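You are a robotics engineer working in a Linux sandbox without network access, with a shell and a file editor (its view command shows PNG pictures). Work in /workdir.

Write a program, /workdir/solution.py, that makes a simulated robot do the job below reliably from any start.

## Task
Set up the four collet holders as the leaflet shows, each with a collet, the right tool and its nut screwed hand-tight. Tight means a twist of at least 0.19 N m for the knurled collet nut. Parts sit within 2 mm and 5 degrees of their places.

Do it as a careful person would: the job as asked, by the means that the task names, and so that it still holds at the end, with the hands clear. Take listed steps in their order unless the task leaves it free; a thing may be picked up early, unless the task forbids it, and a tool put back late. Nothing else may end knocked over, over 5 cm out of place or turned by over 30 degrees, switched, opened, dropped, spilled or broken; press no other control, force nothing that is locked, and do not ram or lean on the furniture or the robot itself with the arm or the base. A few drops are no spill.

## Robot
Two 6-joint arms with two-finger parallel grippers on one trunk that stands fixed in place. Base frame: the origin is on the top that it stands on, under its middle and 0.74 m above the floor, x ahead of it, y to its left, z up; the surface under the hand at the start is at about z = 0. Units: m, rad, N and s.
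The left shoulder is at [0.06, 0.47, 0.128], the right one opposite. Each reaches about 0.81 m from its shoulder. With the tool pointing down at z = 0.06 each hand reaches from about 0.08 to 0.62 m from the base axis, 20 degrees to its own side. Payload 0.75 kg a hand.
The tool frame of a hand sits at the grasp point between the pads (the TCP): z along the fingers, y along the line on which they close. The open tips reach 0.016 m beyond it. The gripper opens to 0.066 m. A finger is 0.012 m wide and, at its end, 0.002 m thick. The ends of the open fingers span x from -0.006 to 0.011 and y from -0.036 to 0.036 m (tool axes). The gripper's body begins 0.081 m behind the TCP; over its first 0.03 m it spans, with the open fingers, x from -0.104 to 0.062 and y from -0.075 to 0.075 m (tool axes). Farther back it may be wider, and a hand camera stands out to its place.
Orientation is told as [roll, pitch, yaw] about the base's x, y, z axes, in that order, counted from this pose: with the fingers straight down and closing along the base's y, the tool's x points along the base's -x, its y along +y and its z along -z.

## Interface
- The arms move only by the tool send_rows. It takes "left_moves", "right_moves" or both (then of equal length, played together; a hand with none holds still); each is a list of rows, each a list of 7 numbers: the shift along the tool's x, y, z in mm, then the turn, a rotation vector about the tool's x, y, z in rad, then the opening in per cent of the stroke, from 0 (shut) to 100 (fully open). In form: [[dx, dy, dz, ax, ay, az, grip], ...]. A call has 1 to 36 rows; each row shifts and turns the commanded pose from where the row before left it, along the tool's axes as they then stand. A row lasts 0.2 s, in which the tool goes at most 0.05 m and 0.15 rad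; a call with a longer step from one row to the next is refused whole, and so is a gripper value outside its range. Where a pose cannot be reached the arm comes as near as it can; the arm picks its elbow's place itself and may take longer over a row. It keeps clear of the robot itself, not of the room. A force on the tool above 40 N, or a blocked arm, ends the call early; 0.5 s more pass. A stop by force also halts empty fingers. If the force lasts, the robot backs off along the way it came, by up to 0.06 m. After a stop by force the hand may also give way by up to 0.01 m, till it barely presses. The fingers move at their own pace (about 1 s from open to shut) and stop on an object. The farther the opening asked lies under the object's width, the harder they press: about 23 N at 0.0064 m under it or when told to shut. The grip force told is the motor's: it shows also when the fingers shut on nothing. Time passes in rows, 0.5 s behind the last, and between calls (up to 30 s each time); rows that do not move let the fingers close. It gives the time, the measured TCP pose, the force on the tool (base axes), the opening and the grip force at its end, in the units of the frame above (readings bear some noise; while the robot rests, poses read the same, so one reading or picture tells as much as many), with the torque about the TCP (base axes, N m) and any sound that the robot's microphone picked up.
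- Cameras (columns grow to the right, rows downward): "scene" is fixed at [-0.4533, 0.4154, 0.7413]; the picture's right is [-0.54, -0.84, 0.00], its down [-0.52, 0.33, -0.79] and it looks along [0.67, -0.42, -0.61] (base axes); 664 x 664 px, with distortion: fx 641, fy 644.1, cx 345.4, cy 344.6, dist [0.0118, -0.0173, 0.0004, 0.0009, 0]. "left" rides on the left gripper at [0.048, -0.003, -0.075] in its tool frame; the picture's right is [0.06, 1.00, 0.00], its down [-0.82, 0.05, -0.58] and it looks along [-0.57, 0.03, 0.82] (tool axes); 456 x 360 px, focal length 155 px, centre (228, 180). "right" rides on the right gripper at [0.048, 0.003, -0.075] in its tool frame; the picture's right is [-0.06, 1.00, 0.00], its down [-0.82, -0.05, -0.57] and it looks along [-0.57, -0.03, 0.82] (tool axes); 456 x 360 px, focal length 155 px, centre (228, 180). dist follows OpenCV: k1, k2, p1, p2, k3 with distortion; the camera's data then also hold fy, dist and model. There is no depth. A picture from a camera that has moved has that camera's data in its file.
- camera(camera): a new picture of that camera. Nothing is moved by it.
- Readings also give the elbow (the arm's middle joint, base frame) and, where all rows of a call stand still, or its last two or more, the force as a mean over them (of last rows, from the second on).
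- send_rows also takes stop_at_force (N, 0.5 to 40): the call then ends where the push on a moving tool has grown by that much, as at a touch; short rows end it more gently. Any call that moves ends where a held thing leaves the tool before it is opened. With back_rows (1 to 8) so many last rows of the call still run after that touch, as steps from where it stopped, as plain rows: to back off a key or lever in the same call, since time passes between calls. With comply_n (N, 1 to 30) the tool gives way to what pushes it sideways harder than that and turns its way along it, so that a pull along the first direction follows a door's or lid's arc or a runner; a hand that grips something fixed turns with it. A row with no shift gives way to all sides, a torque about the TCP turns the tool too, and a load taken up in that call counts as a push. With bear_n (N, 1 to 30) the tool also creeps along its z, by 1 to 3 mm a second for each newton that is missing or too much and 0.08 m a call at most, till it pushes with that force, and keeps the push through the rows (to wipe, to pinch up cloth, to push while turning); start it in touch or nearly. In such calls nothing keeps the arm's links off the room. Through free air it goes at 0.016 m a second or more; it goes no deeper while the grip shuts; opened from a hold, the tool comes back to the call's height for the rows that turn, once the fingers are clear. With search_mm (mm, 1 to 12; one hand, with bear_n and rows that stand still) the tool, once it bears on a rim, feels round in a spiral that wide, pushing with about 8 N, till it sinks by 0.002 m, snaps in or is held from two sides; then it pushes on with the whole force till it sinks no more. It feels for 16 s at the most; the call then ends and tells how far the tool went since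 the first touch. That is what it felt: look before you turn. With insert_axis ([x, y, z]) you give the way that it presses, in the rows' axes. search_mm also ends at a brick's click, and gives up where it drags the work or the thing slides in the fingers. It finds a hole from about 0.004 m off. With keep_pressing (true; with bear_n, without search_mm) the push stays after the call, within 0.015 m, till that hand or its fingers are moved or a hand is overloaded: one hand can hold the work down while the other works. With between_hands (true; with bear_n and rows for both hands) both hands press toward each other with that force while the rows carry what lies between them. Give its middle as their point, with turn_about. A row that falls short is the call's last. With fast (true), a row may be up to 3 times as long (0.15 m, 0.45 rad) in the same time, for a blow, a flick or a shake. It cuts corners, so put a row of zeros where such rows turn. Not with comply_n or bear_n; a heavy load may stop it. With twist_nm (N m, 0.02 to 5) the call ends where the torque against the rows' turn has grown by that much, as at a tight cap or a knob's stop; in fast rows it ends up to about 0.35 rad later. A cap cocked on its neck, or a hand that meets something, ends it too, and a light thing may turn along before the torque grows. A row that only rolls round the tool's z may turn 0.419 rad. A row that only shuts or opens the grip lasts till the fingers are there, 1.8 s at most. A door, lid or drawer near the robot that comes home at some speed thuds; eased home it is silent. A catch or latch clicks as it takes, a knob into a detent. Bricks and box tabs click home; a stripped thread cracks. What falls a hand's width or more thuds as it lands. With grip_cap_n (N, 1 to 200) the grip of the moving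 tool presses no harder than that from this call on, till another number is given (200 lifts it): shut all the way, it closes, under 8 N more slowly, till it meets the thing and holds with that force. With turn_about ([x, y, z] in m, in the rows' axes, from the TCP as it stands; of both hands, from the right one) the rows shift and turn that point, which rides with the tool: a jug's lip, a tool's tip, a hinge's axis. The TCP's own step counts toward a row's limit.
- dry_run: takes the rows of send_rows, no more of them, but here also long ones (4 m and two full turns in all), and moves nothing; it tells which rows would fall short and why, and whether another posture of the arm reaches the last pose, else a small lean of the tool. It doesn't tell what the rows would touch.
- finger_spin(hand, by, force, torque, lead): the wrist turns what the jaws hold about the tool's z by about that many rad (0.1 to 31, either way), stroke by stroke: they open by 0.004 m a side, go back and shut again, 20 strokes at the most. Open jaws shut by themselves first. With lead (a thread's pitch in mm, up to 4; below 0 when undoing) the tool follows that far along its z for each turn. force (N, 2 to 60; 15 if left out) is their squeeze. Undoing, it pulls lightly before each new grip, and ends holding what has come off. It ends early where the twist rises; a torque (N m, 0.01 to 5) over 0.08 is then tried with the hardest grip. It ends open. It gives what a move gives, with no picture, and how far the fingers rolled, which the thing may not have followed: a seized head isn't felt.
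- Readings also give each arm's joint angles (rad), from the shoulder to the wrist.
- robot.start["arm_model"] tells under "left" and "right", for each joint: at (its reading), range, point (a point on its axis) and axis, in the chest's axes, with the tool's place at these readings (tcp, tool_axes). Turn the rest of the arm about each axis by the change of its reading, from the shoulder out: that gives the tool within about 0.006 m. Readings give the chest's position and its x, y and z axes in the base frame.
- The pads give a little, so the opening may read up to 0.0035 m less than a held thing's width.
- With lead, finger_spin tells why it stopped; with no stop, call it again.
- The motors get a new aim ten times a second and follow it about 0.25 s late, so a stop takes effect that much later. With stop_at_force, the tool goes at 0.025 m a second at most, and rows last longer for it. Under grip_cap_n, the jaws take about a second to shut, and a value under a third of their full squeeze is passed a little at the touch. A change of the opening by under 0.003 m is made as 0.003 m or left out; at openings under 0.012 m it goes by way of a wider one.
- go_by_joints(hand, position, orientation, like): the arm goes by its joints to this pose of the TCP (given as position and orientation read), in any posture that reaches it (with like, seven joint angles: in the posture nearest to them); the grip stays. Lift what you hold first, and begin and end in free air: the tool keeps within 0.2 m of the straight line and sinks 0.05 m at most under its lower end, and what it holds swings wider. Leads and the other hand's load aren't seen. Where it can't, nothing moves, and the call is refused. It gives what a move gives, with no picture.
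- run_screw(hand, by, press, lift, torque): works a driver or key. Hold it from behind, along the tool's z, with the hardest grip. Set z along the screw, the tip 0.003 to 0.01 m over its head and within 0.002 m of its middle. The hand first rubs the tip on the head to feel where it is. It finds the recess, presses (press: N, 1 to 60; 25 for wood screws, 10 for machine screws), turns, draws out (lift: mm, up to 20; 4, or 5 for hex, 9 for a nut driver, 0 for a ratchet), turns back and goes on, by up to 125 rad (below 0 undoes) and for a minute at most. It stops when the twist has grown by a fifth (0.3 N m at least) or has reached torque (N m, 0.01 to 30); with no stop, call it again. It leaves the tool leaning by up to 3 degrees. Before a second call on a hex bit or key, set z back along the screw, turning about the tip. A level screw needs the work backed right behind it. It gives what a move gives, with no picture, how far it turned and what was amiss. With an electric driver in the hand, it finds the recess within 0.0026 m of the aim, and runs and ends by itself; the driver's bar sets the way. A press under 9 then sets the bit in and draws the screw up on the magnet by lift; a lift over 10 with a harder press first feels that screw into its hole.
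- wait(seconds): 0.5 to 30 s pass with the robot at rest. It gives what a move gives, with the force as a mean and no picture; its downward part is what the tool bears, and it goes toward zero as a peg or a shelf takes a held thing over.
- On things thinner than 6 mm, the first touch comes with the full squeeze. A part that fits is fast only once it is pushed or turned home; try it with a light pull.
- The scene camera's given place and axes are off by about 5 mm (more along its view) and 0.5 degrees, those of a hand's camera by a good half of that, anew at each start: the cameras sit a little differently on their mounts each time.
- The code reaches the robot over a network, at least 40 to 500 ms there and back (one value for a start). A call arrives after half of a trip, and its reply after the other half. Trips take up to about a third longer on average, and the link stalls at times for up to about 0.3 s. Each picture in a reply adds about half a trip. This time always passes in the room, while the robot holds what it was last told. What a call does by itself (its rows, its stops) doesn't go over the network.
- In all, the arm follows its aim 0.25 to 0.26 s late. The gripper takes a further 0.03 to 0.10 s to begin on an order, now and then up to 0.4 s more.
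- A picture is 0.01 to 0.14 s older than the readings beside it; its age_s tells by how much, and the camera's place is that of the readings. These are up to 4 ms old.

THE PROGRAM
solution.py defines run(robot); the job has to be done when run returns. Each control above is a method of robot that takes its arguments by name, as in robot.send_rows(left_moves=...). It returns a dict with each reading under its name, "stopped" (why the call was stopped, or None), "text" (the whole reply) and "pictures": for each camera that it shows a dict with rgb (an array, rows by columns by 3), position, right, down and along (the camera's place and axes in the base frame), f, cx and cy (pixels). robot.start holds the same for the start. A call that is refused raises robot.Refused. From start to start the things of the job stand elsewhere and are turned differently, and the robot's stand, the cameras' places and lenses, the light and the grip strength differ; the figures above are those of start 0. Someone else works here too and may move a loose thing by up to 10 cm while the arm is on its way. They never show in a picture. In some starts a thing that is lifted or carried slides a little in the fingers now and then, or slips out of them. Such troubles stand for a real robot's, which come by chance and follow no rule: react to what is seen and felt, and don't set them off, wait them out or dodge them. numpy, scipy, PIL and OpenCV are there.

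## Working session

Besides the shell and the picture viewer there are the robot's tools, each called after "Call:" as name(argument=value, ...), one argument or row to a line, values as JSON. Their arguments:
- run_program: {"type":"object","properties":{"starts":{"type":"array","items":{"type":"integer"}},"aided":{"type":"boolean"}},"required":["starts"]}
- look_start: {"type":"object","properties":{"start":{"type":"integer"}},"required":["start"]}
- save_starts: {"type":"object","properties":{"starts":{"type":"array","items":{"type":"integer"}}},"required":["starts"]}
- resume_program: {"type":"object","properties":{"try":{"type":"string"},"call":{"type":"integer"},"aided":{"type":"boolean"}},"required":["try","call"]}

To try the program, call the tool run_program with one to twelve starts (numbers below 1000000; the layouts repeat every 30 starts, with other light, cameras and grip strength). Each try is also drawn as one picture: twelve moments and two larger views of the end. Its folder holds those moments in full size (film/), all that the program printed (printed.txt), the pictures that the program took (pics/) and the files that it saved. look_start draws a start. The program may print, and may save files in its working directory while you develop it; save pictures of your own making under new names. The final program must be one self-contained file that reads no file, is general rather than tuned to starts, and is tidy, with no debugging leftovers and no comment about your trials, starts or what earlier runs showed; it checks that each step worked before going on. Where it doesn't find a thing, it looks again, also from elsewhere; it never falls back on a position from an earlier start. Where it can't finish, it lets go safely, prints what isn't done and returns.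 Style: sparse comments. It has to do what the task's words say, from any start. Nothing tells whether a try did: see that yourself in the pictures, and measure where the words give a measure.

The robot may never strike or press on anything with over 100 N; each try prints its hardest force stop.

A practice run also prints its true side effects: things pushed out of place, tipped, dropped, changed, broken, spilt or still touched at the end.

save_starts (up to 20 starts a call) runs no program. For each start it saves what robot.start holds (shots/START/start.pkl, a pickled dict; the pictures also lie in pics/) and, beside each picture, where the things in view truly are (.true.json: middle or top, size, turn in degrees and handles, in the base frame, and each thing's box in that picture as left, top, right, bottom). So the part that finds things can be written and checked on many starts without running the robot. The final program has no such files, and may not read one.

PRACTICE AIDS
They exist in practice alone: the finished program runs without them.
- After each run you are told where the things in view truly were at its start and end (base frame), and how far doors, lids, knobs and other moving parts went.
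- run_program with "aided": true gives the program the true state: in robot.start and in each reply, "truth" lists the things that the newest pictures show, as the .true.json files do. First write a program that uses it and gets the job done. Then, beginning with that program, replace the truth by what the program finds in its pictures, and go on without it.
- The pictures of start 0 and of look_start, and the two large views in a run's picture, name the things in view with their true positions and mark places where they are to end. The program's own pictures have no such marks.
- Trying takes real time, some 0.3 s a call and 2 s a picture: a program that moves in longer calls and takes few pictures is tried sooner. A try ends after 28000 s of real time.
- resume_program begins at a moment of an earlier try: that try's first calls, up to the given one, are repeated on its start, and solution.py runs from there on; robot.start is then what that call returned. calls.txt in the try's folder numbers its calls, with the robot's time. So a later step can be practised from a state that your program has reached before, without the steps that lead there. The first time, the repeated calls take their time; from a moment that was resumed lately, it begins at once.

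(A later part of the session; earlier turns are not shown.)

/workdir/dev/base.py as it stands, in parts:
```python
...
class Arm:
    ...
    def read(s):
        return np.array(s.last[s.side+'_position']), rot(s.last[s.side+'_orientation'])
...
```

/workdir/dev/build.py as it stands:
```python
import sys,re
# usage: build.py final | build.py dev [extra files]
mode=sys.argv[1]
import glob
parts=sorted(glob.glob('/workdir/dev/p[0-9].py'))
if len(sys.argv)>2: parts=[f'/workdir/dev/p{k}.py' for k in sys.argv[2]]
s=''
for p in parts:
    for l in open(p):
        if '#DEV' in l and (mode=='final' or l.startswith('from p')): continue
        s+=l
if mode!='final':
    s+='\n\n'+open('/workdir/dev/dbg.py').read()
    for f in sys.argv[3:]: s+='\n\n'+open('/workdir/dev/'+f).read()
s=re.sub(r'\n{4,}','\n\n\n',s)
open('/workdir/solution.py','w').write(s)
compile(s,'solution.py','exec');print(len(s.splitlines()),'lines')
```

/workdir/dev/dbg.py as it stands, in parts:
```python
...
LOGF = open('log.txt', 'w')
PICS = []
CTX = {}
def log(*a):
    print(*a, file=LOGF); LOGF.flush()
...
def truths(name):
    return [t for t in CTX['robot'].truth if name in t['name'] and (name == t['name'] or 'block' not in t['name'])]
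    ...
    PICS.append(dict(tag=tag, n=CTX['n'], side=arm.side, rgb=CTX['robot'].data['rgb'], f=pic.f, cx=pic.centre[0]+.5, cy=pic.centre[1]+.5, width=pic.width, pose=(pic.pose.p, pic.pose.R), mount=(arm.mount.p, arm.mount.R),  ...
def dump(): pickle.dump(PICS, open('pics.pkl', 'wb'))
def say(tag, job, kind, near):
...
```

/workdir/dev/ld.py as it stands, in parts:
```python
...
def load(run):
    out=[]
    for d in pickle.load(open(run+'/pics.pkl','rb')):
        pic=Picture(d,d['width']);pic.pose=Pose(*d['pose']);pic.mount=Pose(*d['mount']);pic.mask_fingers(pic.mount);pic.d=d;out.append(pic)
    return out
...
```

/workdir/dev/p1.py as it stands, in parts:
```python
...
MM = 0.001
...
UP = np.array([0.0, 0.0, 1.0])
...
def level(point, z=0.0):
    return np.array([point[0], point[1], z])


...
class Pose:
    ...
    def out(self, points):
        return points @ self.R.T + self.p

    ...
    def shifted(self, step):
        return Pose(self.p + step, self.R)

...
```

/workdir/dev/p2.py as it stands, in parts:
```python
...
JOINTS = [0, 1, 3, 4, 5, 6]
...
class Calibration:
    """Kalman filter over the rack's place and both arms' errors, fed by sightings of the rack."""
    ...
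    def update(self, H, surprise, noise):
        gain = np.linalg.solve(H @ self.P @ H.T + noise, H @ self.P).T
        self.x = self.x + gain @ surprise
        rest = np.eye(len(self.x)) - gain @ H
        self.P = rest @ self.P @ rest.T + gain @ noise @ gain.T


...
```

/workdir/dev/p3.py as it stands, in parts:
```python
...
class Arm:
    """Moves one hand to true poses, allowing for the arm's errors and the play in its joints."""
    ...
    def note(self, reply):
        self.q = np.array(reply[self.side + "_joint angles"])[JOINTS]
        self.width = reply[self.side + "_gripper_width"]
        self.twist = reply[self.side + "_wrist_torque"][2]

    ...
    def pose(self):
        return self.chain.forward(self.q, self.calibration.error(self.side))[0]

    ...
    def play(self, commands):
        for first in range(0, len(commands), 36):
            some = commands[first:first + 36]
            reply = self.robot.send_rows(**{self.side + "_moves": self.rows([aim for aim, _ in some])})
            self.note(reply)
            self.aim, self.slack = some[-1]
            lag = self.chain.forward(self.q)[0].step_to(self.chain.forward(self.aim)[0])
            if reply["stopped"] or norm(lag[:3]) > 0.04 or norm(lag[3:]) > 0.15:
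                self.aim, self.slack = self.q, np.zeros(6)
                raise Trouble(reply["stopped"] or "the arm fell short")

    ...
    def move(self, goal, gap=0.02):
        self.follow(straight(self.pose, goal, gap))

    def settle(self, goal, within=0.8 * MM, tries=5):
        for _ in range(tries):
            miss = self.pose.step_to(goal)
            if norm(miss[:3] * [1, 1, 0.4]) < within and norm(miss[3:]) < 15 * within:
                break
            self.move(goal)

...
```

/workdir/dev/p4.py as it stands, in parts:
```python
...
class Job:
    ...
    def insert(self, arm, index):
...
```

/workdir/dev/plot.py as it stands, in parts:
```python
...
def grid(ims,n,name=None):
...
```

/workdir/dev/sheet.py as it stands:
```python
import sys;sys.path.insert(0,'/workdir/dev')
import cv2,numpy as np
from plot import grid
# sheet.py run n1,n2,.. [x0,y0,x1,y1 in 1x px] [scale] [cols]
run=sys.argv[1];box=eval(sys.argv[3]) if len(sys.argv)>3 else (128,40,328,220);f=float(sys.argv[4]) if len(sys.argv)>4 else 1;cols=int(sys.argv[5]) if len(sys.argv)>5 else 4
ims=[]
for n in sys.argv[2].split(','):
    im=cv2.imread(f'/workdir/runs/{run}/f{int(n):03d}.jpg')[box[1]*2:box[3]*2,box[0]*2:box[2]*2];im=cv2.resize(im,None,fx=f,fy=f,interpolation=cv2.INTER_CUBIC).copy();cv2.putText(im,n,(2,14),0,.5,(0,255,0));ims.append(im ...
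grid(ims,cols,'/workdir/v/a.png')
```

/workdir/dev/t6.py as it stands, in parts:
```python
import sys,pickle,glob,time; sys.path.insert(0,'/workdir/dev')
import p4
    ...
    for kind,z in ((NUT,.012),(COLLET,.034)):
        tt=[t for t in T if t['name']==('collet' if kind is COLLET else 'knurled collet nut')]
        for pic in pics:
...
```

```bash
cd /workdir; for s in 0 1 7 11; do echo == $s; grep -E '^(PLAN|TROUBLE|RACK|no view|END|TRUTH (over|down))' runs/014_start$s/log.txt | sed 's/centre-mine//; s/ z \[.*//; s/TRUTH //; s/knurled collet //' | cut -c1-110 | awk '/^over|^down/{printf " | %s",$0;next}{printf "\n%s",$0}' | sed -E 's/ +/ /g; s/(over|down) [a-z ]+\[/\1[/g; s/margin//; s/at \[[^]]*\]//'; echo; done
```

```text
== 0

PLAN collet 3 left lean 10  12  yaw 3 | over[ 2.07 -2. -3.1 ] tilt 0 | down[ 0.07 -1. 3. ] tilt 4
PLAN collet 2 left lean 0  12  yaw -74 | over[ 0.73 -1. -0.1 ] tilt 1 | down[-0.27 -0. 3. ] tilt 0
PLAN collet 1 left lean 0  12  yaw 3 | over[0.28 0. 0.9 ] tilt 1 | down[-0.72 0. 2. ] tilt 1
PLAN collet 0 left lean 0  12  yaw -0 | over[-0.28 -1. -0.1 ] tilt 1 | down[-0.28 0. 3. ] tilt 0
TROUBLE silver spot drill 0 no silver spot drill was found within reach
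PLAN silver spot drill 0 right lean 38  12  yaw -121 | over[-2.67 0. -2. ] tilt 0 | down[-1.67 -1. 1. ] tilt 1
PLAN gold twist drill 1 right lean 20  12  yaw 5 | over[-2.55 -1. -0.5 ] tilt 0 | down[-1.55 0. 5.5 ] tilt 1
PLAN brown countersink 2 right lean 0  12  yaw -6 | over[-1.46 -1. 3.5 ] tilt 1 | down[-1.46 -0. 7.5 ] tilt 1
PLAN black reamer 3 right lean 0  12  yaw -5 | over[-2.38 -1. 4.5 ] tilt 1 | down[-1.38 -0. 7.5 ] tilt 1
PLAN nut 0 left lean 0  12  yaw 6 | over[-0.63 -1. 0. ] tilt 1 | down[-0.63 0. 5. ] tilt 0
PLAN nut 1 left lean -10  12  yaw -95 | over[-0.56 0. -1. ] tilt 2 | down[-0.56 0. 5. ] tilt 0
PLAN nut 2 left lean 0  12  yaw -103 | over[-0.44 -0. 0. ] tilt 1 | down[-0.44 -0. 5. ] tilt 0
PLAN nut 3 left lean 20  12  yaw -47 | over[-1.13 -1. -2. ] tilt 2 | down[-0.13 -0. 8. ] tilt 1
END cpu 83
== 1

PLAN collet 3 left lean 20  12  yaw -50 | over[ 0.34 -3.02 -4.1 ] tilt 1 | down[-2.66 -1.02 4. ] tilt 8
PLAN collet 2 left lean 0  12  yaw 5 | over[ 0.78 -1.01 -2.1 ] tilt 1 | down[-1.22 -0.01 -0. ] tilt 1
PLAN collet 1 left lean 0  12  yaw 1 | over[ 2.22 -0.99 -3.1 ] tilt 1 | down[ 0.22 -0.99 2. ] tilt 1
PLAN collet 0 left lean 0  12  yaw 3 | over[ 2.51 -0.98 -0.1 ] tilt 3 | down[1.51 0.02 1. ] tilt 3
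TROUBLE silver spot drill 0 no silver spot drill was found within reach
PLAN silver spot drill 0 right lean 30  12  yaw 107 | over[ 0.2 -0.99 1. ] tilt 1 | down[0.2 0.01 8. ] tilt 2
PLAN gold twist drill 1 right lean 0  12  yaw -7 | over[1.1 2. 3.5] tilt 1
TROUBLE insert gold twist drill 1 the gold twist drill does not go into T2
TROUBLE insert gold twist drill 1 T2 cannot be reached
TROUBLE insert gold twist drill 1 T2 cannot be reached
TROUBLE gold twist drill 1 T2 cannot be reached
PLAN gold twist drill 1 right lean 0  12  yaw -7
TROUBLE gold twist drill 1 the gold twist drill was missed
PLAN gold twist drill 1 right lean 0  12  yaw -8 | over[ -0.94 1. -47.5 ] tilt 3 | down[-1.94 -1. 0.5 ] tilt 4
PLAN brown countersink 2 right lean 0  12  yaw 5 | over[ 89.93 94. -124.5 ] tilt 88 | down[ 89.93 94. -76.5 ] tilt 88
PLAN black reamer 3 right lean 0  12  yaw -7
TROUBLE black reamer 3 the black reamer was missed
PLAN black reamer 3 right lean 0  12  yaw -14
TROUBLE black reamer 3 the black reamer was missed
PLAN black reamer 3 right lean 0  12  yaw -14
TROUBLE black reamer 3 the black reamer was missed
END cpu 83
== 7

PLAN collet 3 right lean 45  5  yaw 35 | over[-2.42 1. -0.1 ] tilt 2 | down[-1.42 -1. 5. ] tilt 2
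PLAN collet 2 left lean 20  12  yaw -22 | over[ 0.35 -0. -2.1 ] tilt 1 | down[-0.65 -1. 2. ] tilt 1
PLAN collet 1 left lean 0  12  yaw -6 | over[-0.39 -1. -0.1 ] tilt 1 | down[-0.39 0. 5. ] tilt 1
PLAN collet 0 left lean 0  12  yaw 3 | over[ 1.82 -1. -1.1 ] tilt 0 | down[-0.18 0. 1. ] tilt 0
TROUBLE silver spot drill 0 no silver spot drill was found within reach
PLAN silver spot drill 0 right lean 20  12  yaw -10 | over[-2.35 0. 3. ] tilt 0 | down[-0.35 -1. 8. ] tilt 0
PLAN gold twist drill 1 right lean 0  12  yaw -3 | over[0.54 0. 0.5 ] tilt 2
TROUBLE insert gold twist drill 1 the gold twist drill does not go into T2 | over[-0.47 0. 7.5 ] tilt 4
TROUBLE insert gold twist drill 1 the gold twist drill does not go into T2 | over[-0.48 0. 10.5 ] tilt 3
TROUBLE insert gold twist drill 1 the gold twist drill does not go into T2
TROUBLE gold twist drill 1 the gold twist drill does not go into T2
PLAN gold twist drill 1 right lean 0  12  yaw -12 | over[ -99.49 60. -131.5 ] tilt 90 | down[-99.49 60. -83.5 ] tilt 90
PLAN brown countersink 2 right lean 0  12  yaw -3
TROUBLE brown countersink 2 the brown countersink was missed
PLAN brown countersink 2 right lean 0  12  yaw -3 | over[ 2.49 -0. 3.5 ] tilt 2 | down[-3.51 -0. 32.5 ] tilt 6
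PLAN black reamer 3 right lean 0  12  yaw 26
TROUBLE black reamer 3 the black reamer was missed
PLAN black reamer 3 right lean 0  12  yaw 3
TROUBLE black reamer 3 the black reamer was missed
PLAN black reamer 3 right lean 0  12  yaw -3
TROUBLE black reamer 3 the black reamer was missed
END cpu 85
== 11

no view 0.3601760443036309 0.035085601912340225 0.17 there is no clear way
no view 0.3205292123260636 0.13522614671883976 0.24 there is no clear way
no view 0.3 0.12 0.27 there is no clear way
no view 0.24 0.02 0.25 there is no clear way
no view 0.24 0.18 0.25 there is no clear way
no view 0.26 0.35 0.25 there is no clear way
PLAN collet 3 right lean 10  12  yaw 1 | over[ 1.27 -0.01 -0.1 ] tilt 0 | down[ 1.27 -1.01 6. ] tilt 0
PLAN collet 2 left lean 30  12  yaw 1 | over[-0.73 -0.01 1.9 ] tilt 3 | down[-0.73 -0.01 7. ] tilt 3
TROUBLE collet 1 no collet was found within reach
PLAN collet 1 left lean 0  12  yaw 1 | over[-1.37 -0.99 2.9 ] tilt 2 | down[-0.37 -0.99 7. ] tilt 2
PLAN collet 0 left lean 0  12  yaw -4 | over[-1.99 1.03 -2.1 ] tilt 0 | down[-3.99 1.03 4. ] tilt 0
TROUBLE silver spot drill 0 no silver spot drill was found within reach
PLAN silver spot drill 0 right lean 20  12  yaw 38 | over[-3.85 0.02 -3. ] tilt 1 | down[-3.85 -0.98 5. ] tilt 1
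PLAN gold twist drill 1 right lean 0  12  yaw 4 | over[-1.27 0.01 3.5 ] tilt 2 | down[-0.27 0.01 7.5 ] tilt 0
PLAN brown countersink 2 right lean 0  12  yaw -1 | over[ 1.28 -1.01 3.5 ] tilt 2
TROUBLE insert brown countersink 2 the brown countersink does not go into T3 | over[ 3.28 -1.01 10.5 ] tilt 6
TROUBLE insert brown countersink 2 the brown countersink does not go into T3 | over[ 1.28 -1.01 9.5 ] tilt 6
TROUBLE insert brown countersink 2 the brown countersink does not go into T3
TROUBLE brown countersink 2 the brown countersink does not go into T3
PLAN brown countersink 2 right lean 0  12  yaw -15 | over[-163.72 -106.01 -124.5 ] tilt 88 | down[-163.72 -106.01 -76.5 ] tilt 88
PLAN black reamer 3 right lean 0  12  yaw 5
TROUBLE black reamer 3 the black reamer was missed
PLAN black reamer 3 right lean 0  12  yaw 5
TROUBLE black reamer 3 the black reamer was missed
PLAN black reamer 3 right lean 0  12  yaw 4
TROUBLE black reamer 3 the black reamer was missed
END cpu 82
```

```bash
cd /workdir && awk '/^PLAN gold/{n++} n==1' runs/014_start7/log.txt | cut -c1-150 | sed -E 's/ +/ /g' | head -52
```

```text
PLAN gold twist drill 1 right lean 0 margin 12 at [ 389.41 -361.19 5.09] yaw -3
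 #423 send_rows r 23 t 493.6 p [ 380.9 -358.7 162.2] F [8.5, 3.3, 0.9] w 0.0316 0.0 tw 0.02 
 fit frame pic 424 score 0.84 seen 85 x [-0.25 1.17 0.29 -8.67] sd [0.31 0.24 0.75 6.09]
TRUTH located twist drill centre-mine [0.19 0.33 2.12] tilt 0 z [0.007, 0.092] at [0.381, -0.358, 0.05]
 #425 send_rows r 5 t 496.1 p [ 379.8 -358.5 115. ] F [1.0, 0.1, 3.2] w 0.0316 0.1 tw 0.01 
 fit frame pic 426 score 0.79 seen 80 x [-0.49 -0.47 0.45 0.76] sd [0.27 0.2 0.57 5.24]
TRUTH located twist drill centre-mine [0.66 0.81 1.67] tilt 0 z [0.007, 0.092] at [0.381, -0.358, 0.05]
 #427 send_rows r 5 t 498.6 p [ 381.8 -357.4 73.3] F [1.4, 0.1, 4.1] w 0.0316 0.0 tw -0.01 
 #428 send_rows r 1 t 499.6 p [ 380.5 -358.4 73.1] F [6.6, 3.4, -2.9] w 0.0316 0.0 tw -0.03 
 fit frame pic 429 score 0.77 seen 69 x [ 1.12 0.08 -0.36 -1.69] sd [0.22 0.2 0.38 4.39]
 #430 send_rows r 1 t 501.6 p [ 379.1 -358.8 73.3] F [5.6, 1.8, 0.5] w 0.0106 32.4 tw -0.04 
 fit frame pic 431 score 0.72 seen 48 x [-0.5 -0.53 0.25 0.13] sd [0.22 0.32 0.48 6.15]
held [-1.82 -0. -1.12]
TRUTH gripped twist drill centre-mine [0.55 0.87 1.78] tilt 1 z [0.007, 0.092] at [0.381, -0.358, 0.05]
 #432 send_rows r 8 t 504.7 p [ 377.8 -359.6 106.9] F [-0.5, 1.0, -5.7] w 0.0106 33.6 tw -0.02 
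 #433 send_rows r 2 t 505.9 p [ 377.5 -359.9 127.1] F [0.5, 0.0, -6.9] w 0.0106 33.0 tw -0.04 
 fit hold pic 434 score 0.80 seen 36 x [-0.69 -0.27 0.71 -0.7 ] sd [ 1.15 1.15 1.86 20.14]
TRUTH hold twist drill centre-mine [-0.69 1.31 1.53] tilt 1 z [0.061, 0.146] at [0.379, -0.359, 0.103]
 #437 send_rows r 22 t 512.5 p [332.3 -18.2 174.2] F [-10.6, -15.2, -7.0] w 0.0106 33.3 tw 0.0 
 fit hold pic 438 score 0.79 seen 36 x [-0.07 -0.69 -0.06 -0.24] sd [ 0.9 0.97 1.41 15.24]
TRUTH hold twist drill centre-mine [-2.14 -0.15 1.05] tilt 1 z [0.106, 0.192] at [0.331, -0.008, 0.149]
 fit rack pic 438 score 0.67 seen 252 x [ 0.14 -0.3 0.15 -0.73 -0.75 -0.51] sd [0.22 0.18 0.35 2.89 3.79 1.44]
 #439 send_rows r 1 t 514.4 p [337.2 -21.9 161.4] F [12.9, 18.9, 3.2] w 0.0106 32.9 tw -0.02 
 #440 send_rows r 1 t 515.5 p [335.3 -21.8 163.2] F [5.7, 6.6, -3.3] w 0.0106 33.3 tw 0.0 
 #441 send_rows r 1 t 516.5 p [335. -20.9 167.2] F [1.4, 2.6, -4.8] w 0.0106 32.6 tw 0.02 
 fit hold pic 442 score 0.76 seen 43 x [ 2.1 0.8 1.17 23.55] sd [ 0.88 0.96 1.42 15.09]
TRUTH hold twist drill centre-mine [ 1.98 -0.14 2.8 ] tilt 1 z [0.099, 0.185] at [0.334, -0.011, 0.142]
 fit rack pic 442 score 0.67 seen 251 x [-0.29 0.36 -0.18 1.67 -0.57 -0.2 ] sd [0.2 0.17 0.31 2.72 3.48 1.31]
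 #443 send_rows r 1 t 518.3 p [335.9 -19.8 167.7] F [11.5, 18.6, 4.3] w 0.0106 32.7 tw 0.04 
 #444 send_rows r 1 t 519.3 p [335.4 -20.2 168.1] F [-9.1, -14.6, -6.0] w 0.0106 33.3 tw -0.06 
 #445 send_rows r 1 t 520.3 p [337. -20. 167.9] F [1.6, 3.0, 2.9] w 0.0106 33.2 tw 0.03 
 #446 send_rows r 1 t 521.5 p [337.1 -20.8 164.2] F [-1.6, -2.4, 1.2] w 0.0106 33.5 tw 0.02 
TRUTH over twist drill centre-mine [0.54 0. 0.5 ] tilt 2 z [0.095, 0.18] at [0.336, -0.01, 0.138]
 #448 send_rows r 4 t 523.6 p [336.1 -20.1 156.7] F [7.0, 10.1, 2.9] w 0.0106 33.1 tw -0.02 
 #449 send_rows r 4 t 525.3 p [335.9 -20. 156. ] F [4.9, 8.7, 14.0] w 0.0106 33.0 tw -0.04 
 #450 send_rows r 5 t 527.1 p [337.8 -19.4 154.8] F [-3.4, -4.5, 21.1] w 0.0106 32.6 tw -0.02 
 #451 send_rows r 5 t 529.0 p [336.5 -19.2 151.2] F [-9.3, -15.0, 21.2] w 0.0106 33.0 tw -0.04 
TROUBLE insert gold twist drill 1 the gold twist drill does not go into T2
 #452 send_rows r 1 t 530.0 p [336.6 -18.7 151.8] F [-5.4, -9.0, 8.4] w 0.0106 33.4 tw 0.01 
 #455 send_rows r 6 t 532.8 p [336.6 -22.1 159.5] F [9.6, 14.2, 1.5] w 0.0106 33.0 tw -0.01 
 fit hold pic 456 score 0.66 seen 42 x [-0.75 0.87 0.43 -0.47] sd [ 0.9 0.98 1.43 15.22]
TRUTH hold twist drill centre-mine [1.5 2.37 8.08] tilt 2 z [0.096, 0.181] at [0.335, -0.012, 0.139]
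 fit rack pic 456 score 0.68 seen 247 x [-0.18 -0.16 -0.08 0.71 -0.72 -0.56] sd [0.19 0.17 0.3 2.54 3.35 1.27]
 #457 send_rows r 1 t 534.5 p [336.2 -21.4 168.6] F [12.1, 17.1, 4.1] w 0.0106 33.0 tw 0.04 
 #458 send_rows r 1 t 535.6 p [335.8 -21.4 167.1] F [-1.1, -1.7, -0.9] w 0.0106 32.8 tw 0.04 
 #459 send_rows r 1 t 536.6 p [335.8 -21.3 168.6] F [-8.7, -14.3, -7.0] w 0.0106 32.8 tw -0.06 
 #460 send_rows r 1 t 537.6 p [334.1 -20.4 168.5] F [-1.9, -3.9, -1.0] w 0.0106 33.1 tw 0.0 
 #461 send_rows r 1 t 538.6 p [335.1 -20.2 167.6] F [-8.7, -14.1, -6.6] w 0.0106 32.9 tw -0.07 
 fit hold pic 462 score 0.62 seen 46 x [ 1.24 0.01 0.93 16.88] sd [ 0.89 1. 1.43 15.02]
TRUTH hold twist drill centre-mine [2.46 0.13 8.91] tilt 2 z [0.104, 0.19] at [0.335, -0.01, 0.147]
 fit rack pic 462 score 0.67 seen 255 x [-0.17 0.15 -0.34 0.01 0.64 0.84] sd [0.19 0.17 0.3 2.44 3.21 1.25]
 #463 send_rows r 1 t 540.4 p [337.3 -21.7 163.1] F [11.2, 16.4, 3.9] w 0.0106 33.4 tw 0.0 
```

```bash
cd /workdir && awk '/^PLAN gold/{n++} n==1' runs/014_start1/log.txt | cut -c1-150 | sed -E 's/ +/ /g' | sed -n '12,42p'; head -22 runs/014_start11/log.txt | cut -c1-150| sed -E 's/ +/ /g'
```

```text
 #408 send_rows r 1 t 418.3 p [ 140.3 -297.6 69.9] F [-2.1, -4.4, -0.7] w 0.0318 0.0 tw 0.01 
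 #409 send_rows r 1 t 419.2 p [ 140.4 -296.1 73.1] F [0.2, 0.5, -4.9] w 0.0318 0.1 tw 0.03 
 fit frame pic 410 score 0.84 seen 55 x [ 0.34 -0.89 -1.15 -0.18] sd [0.32 0.25 0.47 6.13]
 #411 send_rows r 1 t 420.8 p [ 140.3 -295. 74. ] F [1.1, 2.3, -0.6] w 0.0107 26.3 tw 0.01 
 fit frame pic 412 score 0.88 seen 45 x [-0.26 0.47 0.99 0.47] sd [0.31 0.24 0.5 6.27]
held [ 1.6 -0. 2.34]
TRUTH gripped twist drill centre-mine [-5.07 0. 0.61] tilt 0 z [0.007, 0.092] at [0.13, -0.289, 0.05]
 #413 send_rows r 8 t 423.4 p [ 140.3 -295.5 107.5] F [1.1, 0.7, -5.8] w 0.0107 25.9 tw 0.03 
 #414 send_rows r 2 t 424.5 p [ 139.1 -295.7 127.3] F [-0.3, 0.0, -5.9] w 0.0107 25.9 tw 0.03 
 fit hold pic 415 score 0.73 seen 48 x [-0.63 -1.89 0.88 5.43] sd [ 1.1 1.08 1.83 19.17]
TRUTH hold twist drill centre-mine [-5.13 -0.88 1.09] tilt 0 z [0.06, 0.145] at [0.128, -0.29, 0.103]
 #418 send_rows r 36 t 433.5 p [226.9 -21.9 215.8] F [-4.2, -13.7, -7.8] w 0.0107 26.2 tw 0.0 
 #419 send_rows r 8 t 435.7 p [241.5 31.5 154.4] F [-5.3, -15.6, -4.8] w 0.0107 25.8 tw -0.07 
 fit hold pic 420 score 0.77 seen 48 x [-0.34 -0.13 0.18 2.52] sd [ 0.87 0.88 1.41 14.79]
TRUTH hold twist drill centre-mine [2.04 0.32 2.38] tilt 1 z [0.088, 0.173] at [0.237, 0.04, 0.131]
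 fit rack pic 420 score 0.68 seen 164 x [-1.77 0.88 0.49 -2.33 10.1 -3.88] sd [0.25 0.24 0.58 5.07 4.66 1.97]
 #421 send_rows r 1 t 437.2 p [241.2 32.5 159.5] F [0.3, 0.8, -5.5] w 0.0107 26.0 tw -0.01 
 #422 send_rows r 1 t 438.0 p [238.9 32.4 165.8] F [0.2, 0.5, -6.1] w 0.0107 25.7 tw -0.01 
 #423 send_rows r 1 t 438.9 p [240.5 32.1 168. ] F [7.4, 22.9, 3.9] w 0.0107 25.7 tw 0.0 
 #424 send_rows r 1 t 439.9 p [240.6 31.2 165.6] F [-1.5, -4.3, -1.8] w 0.0107 26.2 tw 0.01 
 fit hold pic 425 score 0.69 seen 48 x [-0.22 0.1 0.52 6.01] sd [ 0.9 0.95 1.41 14.92]
TRUTH hold twist drill centre-mine [ 0.98 -0.32 3.32] tilt 0 z [0.1, 0.185] at [0.236, 0.04, 0.143]
 fit rack pic 425 score 0.67 seen 177 x [ 0.01 1.32 -0.1 3.37 2.8 -1.48] sd [0.26 0.21 0.49 4.21 4.52 1.84]
 #426 send_rows r 1 t 441.5 p [240.1 30.6 166.5] F [-6.7, -18.4, -6.5] w 0.0107 25.8 tw 0.02 
 #427 send_rows r 1 t 442.3 p [240.6 32.3 164.3] F [-4.4, -13.2, -4.0] w 0.0107 25.9 tw 0.01 
TRUTH over twist drill centre-mine [1.1 2. 3.5] tilt 1 z [0.098, 0.183] at [0.236, 0.042, 0.141]
 #429 send_rows r 4 t 444.0 p [242.3 32.9 155. ] F [2.9, 8.3, 2.0] w 0.0107 25.8 tw 0.07 
 #430 send_rows r 5 t 445.7 p [243. 32.6 154.8] F [1.4, 6.2, 7.2] w 0.0107 25.6 tw -0.01 
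 #431 send_rows r 5 t 447.3 p [242.9 33.9 148.3] F [-0.4, -3.2, 15.8] w 0.0107 25.1 tw 0.04 
 #432 send_rows r 3 t 448.6 p [242.8 33.5 148.2] F [1.0, -2.1, 20.4] w 0.0107 26.4 tw 0.03 
TROUBLE insert gold twist drill 1 the gold twist drill does not go into T2
 #2 send_rows r 29 t 6.6 p [ 299.5 -470.9 278.5] F [6.6, 0.4, 5.5] w 0.066 0.0 tw 0.0 
 #4 send_rows l 9 t 9.2 p [278.4 99.4 296.5] F [7.1, -12.3, 7.5] w 0.066 0.1 tw -0.01 
 fit rack pic 5 score 0.79 seen 431 x [ 10.31 -2.33 -14.71 95.64 -18.16 18.66] sd [0.48 0.47 0.84 5.11 6.65 2.53]
 #7 send_rows l 13 t 14.7 p [340.9 18.6 163.5] F [-7.8, 13.1, -3.5] w 0.066 0.0 tw -0.03 
 fit rack pic 8 score 0.77 seen 261 x [7.35 1.21 4.11 5.42 1.46 1.99] sd [0.26 0.26 0.56 4.62 4.24 2.06]
no view 0.3601760443036309 0.035085601912340225 0.17 there is no clear way
no view 0.3205292123260636 0.13522614671883976 0.24 there is no clear way
no view 0.3 0.12 0.27 there is no clear way
no view 0.24 0.02 0.25 there is no clear way
no view 0.24 0.18 0.25 there is no clear way
no view 0.26 0.35 0.25 there is no clear way
 #9 send_rows l 17 t 19.8 p [278.9 484.2 275.7] F [0.8, 0.2, -4.1] w 0.066 0.2 tw 0.0 
 #11 send_rows r 29 t 26.5 p [274. -96.1 300.5] F [-5.7, -11.1, -9.2] w 0.066 0.1 tw 0.05 
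 fit rack pic 12 score 0.67 seen 444 x [ 4.2 2.95 -4.51 -19.61 -27.89 10.14] sd [0.46 0.29 0.62 5.58 7.12 2.5 ]
 #14 send_rows r 19 t 33.0 p [ 334.7 -107.8 167.4] F [2.6, 3.3, 2.9] w 0.066 0.1 tw -0.01 
 fit rack pic 15 score 0.72 seen 264 x [ 1.01 1.74 1.39 -4.69 -7.06 1.32] sd [0.27 0.25 0.54 4.4 4.44 2.08]
 #17 send_rows r 18 t 38.2 p [ 350.5 -144.2 167.7] F [8.0, 8.2, 1.4] w 0.066 0.0 tw 0.01 
 fit rack pic 18 score 0.62 seen 301 x [-0.57 0.77 0.14 -1.32 -0.06 -0.61] sd [0.26 0.22 0.35 3.88 4.15 1.54]
 #20 send_rows r 33 t 46.4 p [ 311.7 -245. 238.9] F [6.7, 6.3, 2.7] w 0.066 0.1 tw -0.04 
 fit rack pic 21 score 0.64 seen 454 x [ -0.42 -2.44 -2.38 -10.88 -2.2 0.76] sd [0.41 0.83 0.8 3.88 6.95 1.93]
 #23 send_rows r 27 t 53.4 p [ 294.7 -106.2 267.7] F [-3.5, -8.6, -5.4] w 0.066 0.1 tw 0.11 
 #26 send_rows r 22 t 58.9 p [233.8 -6. 247.8] F [7.1, 18.3, 8.0] w 0.066 0.1 tw -0.01 
```

```bash
cd /workdir && cat > dev/cl.py <<'E'
import sys;sys.path.insert(0,'/workdir/dev')
import pickle,cv2,numpy as np
from plot import grid
# cl.py run:n,n run:n,n ... env B=cx,cy,rx,ry,f,cols
import os
cx,cy,rx,ry,f,cols=eval(os.environ.get('B','228,160,35,70,4,6'))
ims=[]
for a in sys.argv[1:]:
    run,ns=a.split(':');D={d['n']:d for d in pickle.load(open(f'/workdir/runs/{run}/pics.pkl','rb'))}
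    for n in ns.split(','):
        im=D[int(n)]['rgb'][...,::-1];im=(255*(im/255)**.7).astype(np.uint8)
        im=cv2.resize(im[max(0,cy-ry):cy+ry,cx-rx:cx+rx],None,fx=f,fy=f,interpolation=cv2.INTER_CUBIC).copy();cv2.putText(im,run[9:]+':'+n,(2,14),0,.5,(0,255,0));ims.append(im)
grid(ims,cols,'/workdir/v/a.png')
E
for s in 0 1 7 11; do echo; echo $s; grep -E '^(PLAN|TRUTH over|  fit hold)' runs/014_start$s/log.txt | awk '/^PLAN/{printf "\n%s %s %s %s:",$2,$3,$7,$8} /fit hold/{printf " %s",$4}' | grep -v -E '^(collet|nut)'; done; python3 dev/cl.py 014_start7:434,442,447,456,462 014_start1:415,425,428
```

```text
0

silver spot lean 38: 287 291 297
gold twist lean 20: 367 371 377
brown countersink 0 margin: 419 423 426
black reamer 0 margin: 455 459 462

1

silver spot lean 30: 363 368 371
gold twist lean 0: 415 420 425
gold twist lean 0:
gold twist lean 0: 544 548 554
brown countersink 0 margin: 587 591 594
black reamer 0 margin:
black reamer 0 margin:
black reamer 0 margin:

7

silver spot lean 20: 395 399 405
gold twist lean 0: 434 438 442 456 462 474 478
gold twist lean 0: 536 540 546
brown countersink 0 margin:
brown countersink 0 margin: 624 628 631
black reamer 0 margin:
black reamer 0 margin:
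black reamer 0 margin:

11

silver spot lean 20: 414 418 424
gold twist lean 0: 454 458 464
brown countersink 0 margin: 498 502 505 517 519 531 536
brown countersink 0 margin: 595 599 602
black reamer 0 margin:
black reamer 0 margin:
black reamer 0 margin:
```

```bash
cd /workdir && B=228,150,32,62,4,6 python3 dev/cl.py 014_start7:434,442,447,456,462 014_start1:415,425,428 014_start11:498,505 014_start0:455,462 && cp v/a.png v/b.png && python3 dev/sheet.py 014_start7 434,438,442,462,395,405 178,70,278,230 1.3 6 && python3 -c "
import cv2,numpy as np
a=cv2.imread('/workdir/v/a.png');b=cv2.imread('/workdir/v/b.png');w=min(a.shape[1],b.shape[1]);cv2.imwrite('/workdir/v/a.png',np.vstack([b[:,:w],a[:,:w]]))"
```

```text
(no output)
```

View /workdir/v/a.png

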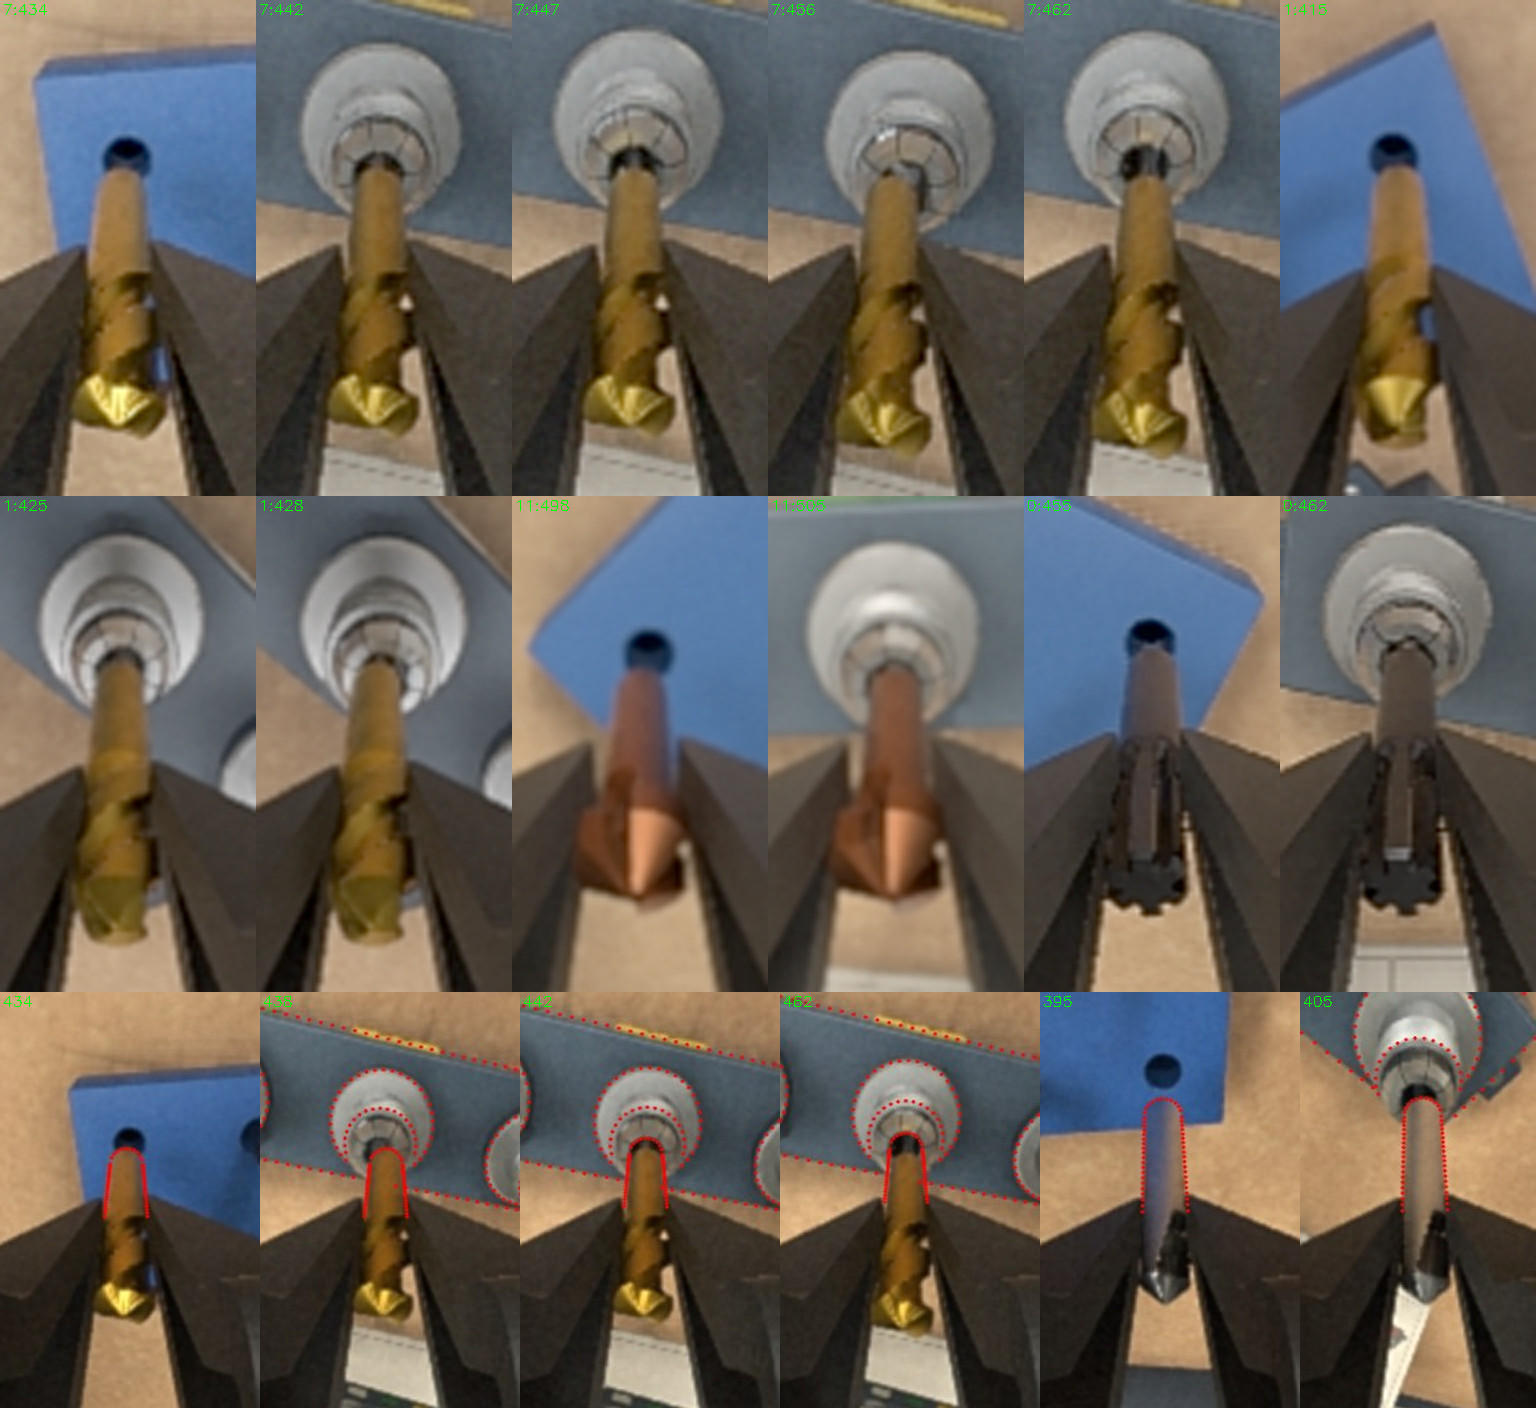

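```bash
cd /workdir && cat > dev/x6.py <<'E'
def experiment(robot):
    robot.start['arm_model'] = pickle.load(open('/workdir/shots/7/start.pkl','rb'))['arm_model'] if 'arm_model' not in robot.start else robot.start['arm_model']
    S = pickle.load(open('/workdir/shots/7/start.pkl','rb'))
    r = robot.send_rows(right_moves=[[0,0,0,0,0,0,0]])
    S.update({k: v for k, v in r.items() if k.startswith('right_')}); robot.start = S
    C = Calibration(); A = Arm(robot, 'right', C); A.opening = 0
    def T(tag):
        t = truths('twist drill')[0]; log('T', tag, (np.array(t['centre'])[:2]-[.3355,-.01])*1000, 'tilt', t['tilt'], 'foot', t['foot_top_z'][0], 'tcp', A.pose.p*1000); return t
    t = T('start'); base = A.pose.shifted(np.array([.3355-t['centre'][0], -.01-t['centre'][1], .094-t['foot_top_z'][0]]))
    for off in ((0,0),(2.5,0),(-2.5,0),(0,2.5),(0,-2.5),(3,3),(-3,-3)):
        A.move(base.shifted(.003*UP)); A.settle(base.shifted(level(off)*MM), .5*MM, 6); T('over %s' % (off,))
        sag = A.aim - A.q
        r = robot.send_rows(right_moves=[[0,0,0,0,0,0,0]]*3, bear_n=6, search_mm=5); A.note(r); A.aim = A.q + sag
        log('  ', [l for l in r['text'].splitlines() if not l.startswith(('left', 'right', 'chest', 'truth'))][:4]); T('after')
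        A.move(Pose(level(A.pose.p, base.p[2]+.002), A.pose.R), .004); T('up')
E
python3 dev/build.py dev 1234 x6.py
```

```text
1360 lines
```

Call:
resume_program(
  try="runs/014_start7",
  call=441,
  aided=true,
)

```text
start 7: the program ran to its end; ended at 682 s after 56 calls; force stops 0; side effects: ch tool1 is still touched; picture: runs/015_start7/film.png
truly, at the start (base frame, m): collet middle [0.36, 0.274, 0.017], turned 29.0 degrees; spot drill middle [0.419, -0.292, 0.043], turned -75.0 degrees; collet middle [0.172, 0.172, 0.027], turned -80.0 degrees; twist drill middle [0.381, -0.358, 0.05], turned -35.0 degrees; collet middle [0.423, 0.172, 0.017], turned 161.0 degrees; countersink middle [0.433, -0.344, 0.044], turned 5.0 degrees; collet middle [0.447, 0.091, 0.017], turned -67.0 degrees; reamer middle [0.367, -0.306, 0.048], turned 45.0 degrees; knurled collet nut middle [0.196, 0.081, 0.012], turned 160.0 degrees; knurled collet nut middle [0.199, 0.007, 0.012], turned 123.0 degrees; knurled collet nut middle [0.2, -0.074, 0.012], turned -46.0 degrees; knurled collet nut middle [0.236, -0.214, 0.012], turned 133.0 degrees; tool block middle [0.4, -0.325, 0.016], turned -75.0 degrees; collet block middle [0.202, 0.196, 0.01], turned -97.0 degrees; leaflet middle [0.607, 0.039, 0.133], turned -96.0 degrees
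truly, at the end (base frame, m): collet middle [0.335, 0.07, 0.072], turned 46.0 degrees; spot drill middle [0.335, 0.07, 0.083], turned -44.0 degrees; collet middle [0.335, -0.09, 0.072], turned -47.0 degrees; twist drill middle [0.322, -0.015, 0.133], turned -45.0 degrees; collet middle [0.336, -0.01, 0.072], turned 30.0 degrees; countersink middle [0.433, -0.344, 0.044], turned 5.0 degrees; collet middle [0.335, -0.17, 0.072], turned -158.0 degrees; reamer middle [0.367, -0.306, 0.048], turned 45.0 degrees; knurled collet nut middle [0.196, 0.081, 0.012], turned 160.0 degrees; knurled collet nut middle [0.199, 0.007, 0.012], turned 123.0 degrees; knurled collet nut middle [0.2, -0.074, 0.012], turned -46.0 degrees; knurled collet nut middle [0.236, -0.214, 0.012], turned 133.0 degrees; collet block middle [0.202, 0.196, 0.01], turned -97.0 degrees; leaflet middle [0.607, 0.039, 0.133], turned -96.0 degrees; tool block middle [0.4, -0.325, 0.016], turned -75.0 degrees
Traceback (most recent call last):
  File "solution.py", line 1339, in run
    (globals().get('experiment') or RUN)(robot)
    ~~~~~~~~~~~~~~~~~~~~~~~~~~~~~~~~~~~~^^^^^^^
  File "solution.py", line 1360, in experiment
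    A.move(Pose(level(A.pose.p, base.p[2]+.002), A.pose.R), .004); T('up')
    ~~~~~~^^^^^^^^^^^^^^^^^^^^^^^^^^^^^^^^^^^^^^^^^^^^^^^^^^^^^^^
  File "solution.py", line 737, in move
    self.follow(straight(self.pose, goal, gap))
    ~~~~~~~~~~~^^^^^^^^^^^^^^^^^^^^^^^^^^^^^^^^
  File "solution.py", line 732, in follow
    self.play(self.commands(path))
    ~~~~~~~~~^^^^^^^^^^^^^^^^^^^^^
  File "solution.py", line 726, in play
    raise Trouble(reply["stopped"] or "the arm fell short")
<run_path>.Trouble: the arm fell short
```

```bash
cd /workdir; grep -v '^  #' runs/015_start7/log.txt | cut -c1-330 | head -40; grep bear_n runs/015_start7/log.txt | cut -c1-260
```

```text
T start [-1.5 -1. ] tilt 1 foot 0.1 tcp [334.64 -20.86 167.23]
T over (0, 0) [-0.5  0. ] tilt 1 foot 0.094 tcp [335.57 -20.18 162.09]
   ['time_s: 533.2', 'the right tool went since the first touch: [-0.0004, 0.0009, -0.0402]', 'stopped in row 3 (right hand): it sank and bears again, or is held from two sides; the commanded pose is now the measured one']
T after [-1.5  1. ] tilt 2 foot 0.047 tcp [334.07 -18.57 114.25]
T up [-2.5  0. ] tilt 2 foot 0.087 tcp [333.91 -19.95 153.68]
T over (2.5, 0) [2.5 0. ] tilt 0 foot 0.091 tcp [338.24 -20.13 158.77]
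   ['time_s: 558.1', 'the right tool went since the first touch: [-0.0039, -0.0008, -0.0437]', 'stopped in row 3 (right hand): it sank and bears again, or is held from two sides; the commanded pose is now the measured one']
T after [-1.5  0. ] tilt 2 foot 0.047 tcp [333.96 -19.43 112.76]
T up [-2.5 -1. ] tilt 2 foot 0.102 tcp [333.99 -20.8  167.46]
T over (-2.5, 0) [-2.5  1. ] tilt 1 foot 0.096 tcp [333.18 -19.71 161.34]
   ['time_s: 585.6', 'the right tool went since the first touch: [-0.0153, 0.003, -0.0418]', 'stopped in row 3 (right hand): it sank and bears again, or is held from two sides; the commanded pose is now the measured one']
T after [-20.5   4. ] tilt 6 foot 0.049 tcp [316.23 -15.85 111.78]
T up [-20.5   4. ] tilt 6 foot 0.094 tcp [316.32 -16.44 157.17]
T over (0, 2.5) [-0.5  2. ] tilt 8 foot 0.099 tcp [336.68 -18.46 163.26]
   ['time_s: 614.7', 'the right tool went since the first touch: [0.0094, -0.0055, -0.0071]', 'stopped in row 3 (right hand): it sank and bears again, or is held from two sides; the commanded pose is now the measured one']
T after [ 7.5 -2. ] tilt 12 foot 0.082 tcp [344.91 -21.74 144.37]
T up [ 6.5 -3. ] tilt 12 foot 0.09 tcp [344.17 -23.28 151.8 ]
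T over (0, -2.5) [-2.5 -3. ] tilt 13 foot 0.098 tcp [335.85 -23.44 162.28]
   ['time_s: 634.4', 'the right tool went since the first touch: [-0.0201, -0.0002, -0.0553]', 'stopped in row 3 (right hand): it sank and bears again, or is held from two sides; the commanded pose is now the measured one']
T after [-22.5  -3. ] tilt 22 foot 0.035 tcp [315.51 -21.13  96.87]
T up [-23.5  -4. ] tilt 22 foot 0.102 tcp [315.43 -23.68 163.25]
T over (3, 3) [0.5 3. ] tilt 20 foot 0.1 tcp [339.47 -17.03 160.95]
   ['time_s: 651.7', 'the right tool went since the first touch: [-0.0132, 0.0102, -0.041]', 'stopped in row 3 (right hand): it sank and bears again, or is held from two sides; the commanded pose is now the measured one']
T after [-10.5  14. ] tilt 35 foot 0.05 tcp [327.53  -5.9  107.56]
T up [-12.5  11. ] tilt 35 foot 0.101 tcp [325.68  -9.27 158.18]
T over (-3, -3) [-4.5 -4. ] tilt 36 foot 0.103 tcp [333.09 -23.81 161.35]
   ['time_s: 677.9', 'the right tool went since the first touch: [-0.0015, -0.0003, -0.0025]']
T after [-23.5   4. ] tilt 35 foot 0.037 tcp [314.68 -14.9   94.1 ]
Traceback (most recent call last):
  File "solution.py", line 1339, in run
    (globals().get('experiment') or RUN)(robot)
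    ~~~~~~~~~~~~~~~~~~~~~~~~~~~~~~~~~~~~^^^^^^^
  File "solution.py", line 1360, in experiment
    A.move(Pose(level(A.pose.p, base.p[2]+.002), A.pose.R), .004); T('up')
    ~~~~~~^^^^^^^^^^^^^^^^^^^^^^^^^^^^^^^^^^^^^^^^^^^^^^^^^^^^^^^
  File "solution.py", line 737, in move
    self.follow(straight(self.pose, goal, gap))
    ~~~~~~~~~~~^^^^^^^^^^^^^^^^^^^^^^^^^^^^^^^^
  File "solution.py", line 732, in follow
    self.play(self.commands(path))
```

```bash
cd /workdir
python3 - <<'E'
s=open('/workdir/dev/p3.py').read()
s=s.replace('''            self.note(reply)
            self.aim, self.slack = some[-1]
''','''            MOVES.append((self.side, self.aim, self.q, [aim for aim, _ in some], np.array(reply[self.side + "_joint angles"])[JOINTS], CTX["robot"].n, reply[self.side + "_ft_force"], self.opening))  #DEV
            self.note(reply)
            self.aim, self.slack = some[-1]
''')
open('/workdir/dev/p3.py','w').write(s)
s=open('/workdir/dev/dbg.py').read()
s=s.replace("PICS = []","PICS = []; MOVES = []").replace("def dump(): pickle.dump(PICS, open('pics.pkl', 'wb'))","def dump(): pickle.dump(PICS, open('pics.pkl', 'wb')); pickle.dump(MOVES, open('moves.pkl', 'wb'))")
open('/workdir/dev/dbg.py','w').write(s)
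E
cat > dev/x6.py <<'E'
def experiment(robot):
    S = pickle.load(open('/workdir/shots/7/start.pkl','rb'))
    r = robot.send_rows(right_moves=[[0,0,0,0,0,0,0]])
    S.update({k: v for k, v in r.items() if k.startswith('right_')}); robot.start = S
    C = Calibration(); A = Arm(robot, 'right', C); A.opening = 0
    t = truths('twist drill')[0]; R = A.pose.R; h = np.array([.002, 0, .068])
    foot = lambda: A.pose.out(h)
    origin = foot() + np.array([.3355-t['centre'][0], -.01-t['centre'][1], .089-t['foot_top_z'][0]]) + [.0005, 0, 0]
    at = lambda p: Pose(origin + np.array(p)*MM - R @ h, R)
    def T():
        t = truths('twist drill')[0]; return '%s t%d z%.0f' % ((foot()-origin)*1000, t['tilt'], t['foot_top_z'][0]*1000)
    def probe(x, y):
        A.move(at((x, y, 6))); 
        for k in range(8):
            if norm((foot()-at((x, y, 3)).out(h))*[1, 1, .2]) < .45*MM: break
            A.move(at((x, y, 3)))
        s = 'P %s: %s' % ((x, y), T()); z = (foot()-origin)[2]/MM
        for k in range(5):
            # straight down without lateral correction
            A.move(A.pose.shifted(-.0025*UP)); s += ' > ' + T()
            if (foot()-origin)[2] < -.0045: break
        log(s); A.move(A.pose.shifted((origin[2]+.005-foot()[2])*UP), .004)
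    for off in ((0,0),(1,0),(-1,0),(0,1),(0,-1),(2,0),(-2,0),(0,2),(0,-2),(3,0),(-3,0),(0,3),(0,-3)): probe(*off)
E
python3 dev/build.py dev 1234 x6.py
```

```text
1369 lines
```

Call:
resume_program(
  try="runs/014_start7",
  call=441,
  aided=true,
)

```text
start 7: the program ran to its end; ended at 674 s after 147 calls; force stops 0; side effects: ch tool1 is still touched; picture: runs/016_start7/film.png
truly, at the start (base frame, m): collet middle [0.36, 0.274, 0.017], turned 29.0 degrees; spot drill middle [0.419, -0.292, 0.043], turned -75.0 degrees; collet middle [0.172, 0.172, 0.027], turned -80.0 degrees; twist drill middle [0.381, -0.358, 0.05], turned -35.0 degrees; collet middle [0.423, 0.172, 0.017], turned 161.0 degrees; countersink middle [0.433, -0.344, 0.044], turned 5.0 degrees; collet middle [0.447, 0.091, 0.017], turned -67.0 degrees; reamer middle [0.367, -0.306, 0.048], turned 45.0 degrees; knurled collet nut middle [0.196, 0.081, 0.012], turned 160.0 degrees; knurled collet nut middle [0.199, 0.007, 0.012], turned 123.0 degrees; knurled collet nut middle [0.2, -0.074, 0.012], turned -46.0 degrees; knurled collet nut middle [0.236, -0.214, 0.012], turned 133.0 degrees; tool block middle [0.4, -0.325, 0.016], turned -75.0 degrees; collet block middle [0.202, 0.196, 0.01], turned -97.0 degrees; leaflet middle [0.607, 0.039, 0.133], turned -96.0 degrees
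truly, at the end (base frame, m): collet middle [0.335, 0.07, 0.072], turned 46.0 degrees; spot drill middle [0.335, 0.07, 0.083], turned -44.0 degrees; collet middle [0.335, -0.09, 0.072], turned -47.0 degrees; twist drill middle [0.336, -0.013, 0.132], turned -38.0 degrees; collet middle [0.335, -0.01, 0.072], turned 39.0 degrees; countersink middle [0.433, -0.344, 0.044], turned 5.0 degrees; collet middle [0.335, -0.17, 0.072], turned -158.0 degrees; reamer middle [0.367, -0.306, 0.048], turned 45.0 degrees; knurled collet nut middle [0.196, 0.081, 0.012], turned 160.0 degrees; knurled collet nut middle [0.199, 0.007, 0.012], turned 123.0 degrees; knurled collet nut middle [0.2, -0.074, 0.012], turned -46.0 degrees; knurled collet nut middle [0.236, -0.214, 0.012], turned 133.0 degrees; leaflet middle [0.607, 0.039, 0.133], turned -96.0 degrees; collet block middle [0.202, 0.196, 0.01], turned -97.0 degrees; tool block middle [0.4, -0.325, 0.016], turned -75.0 degrees
```

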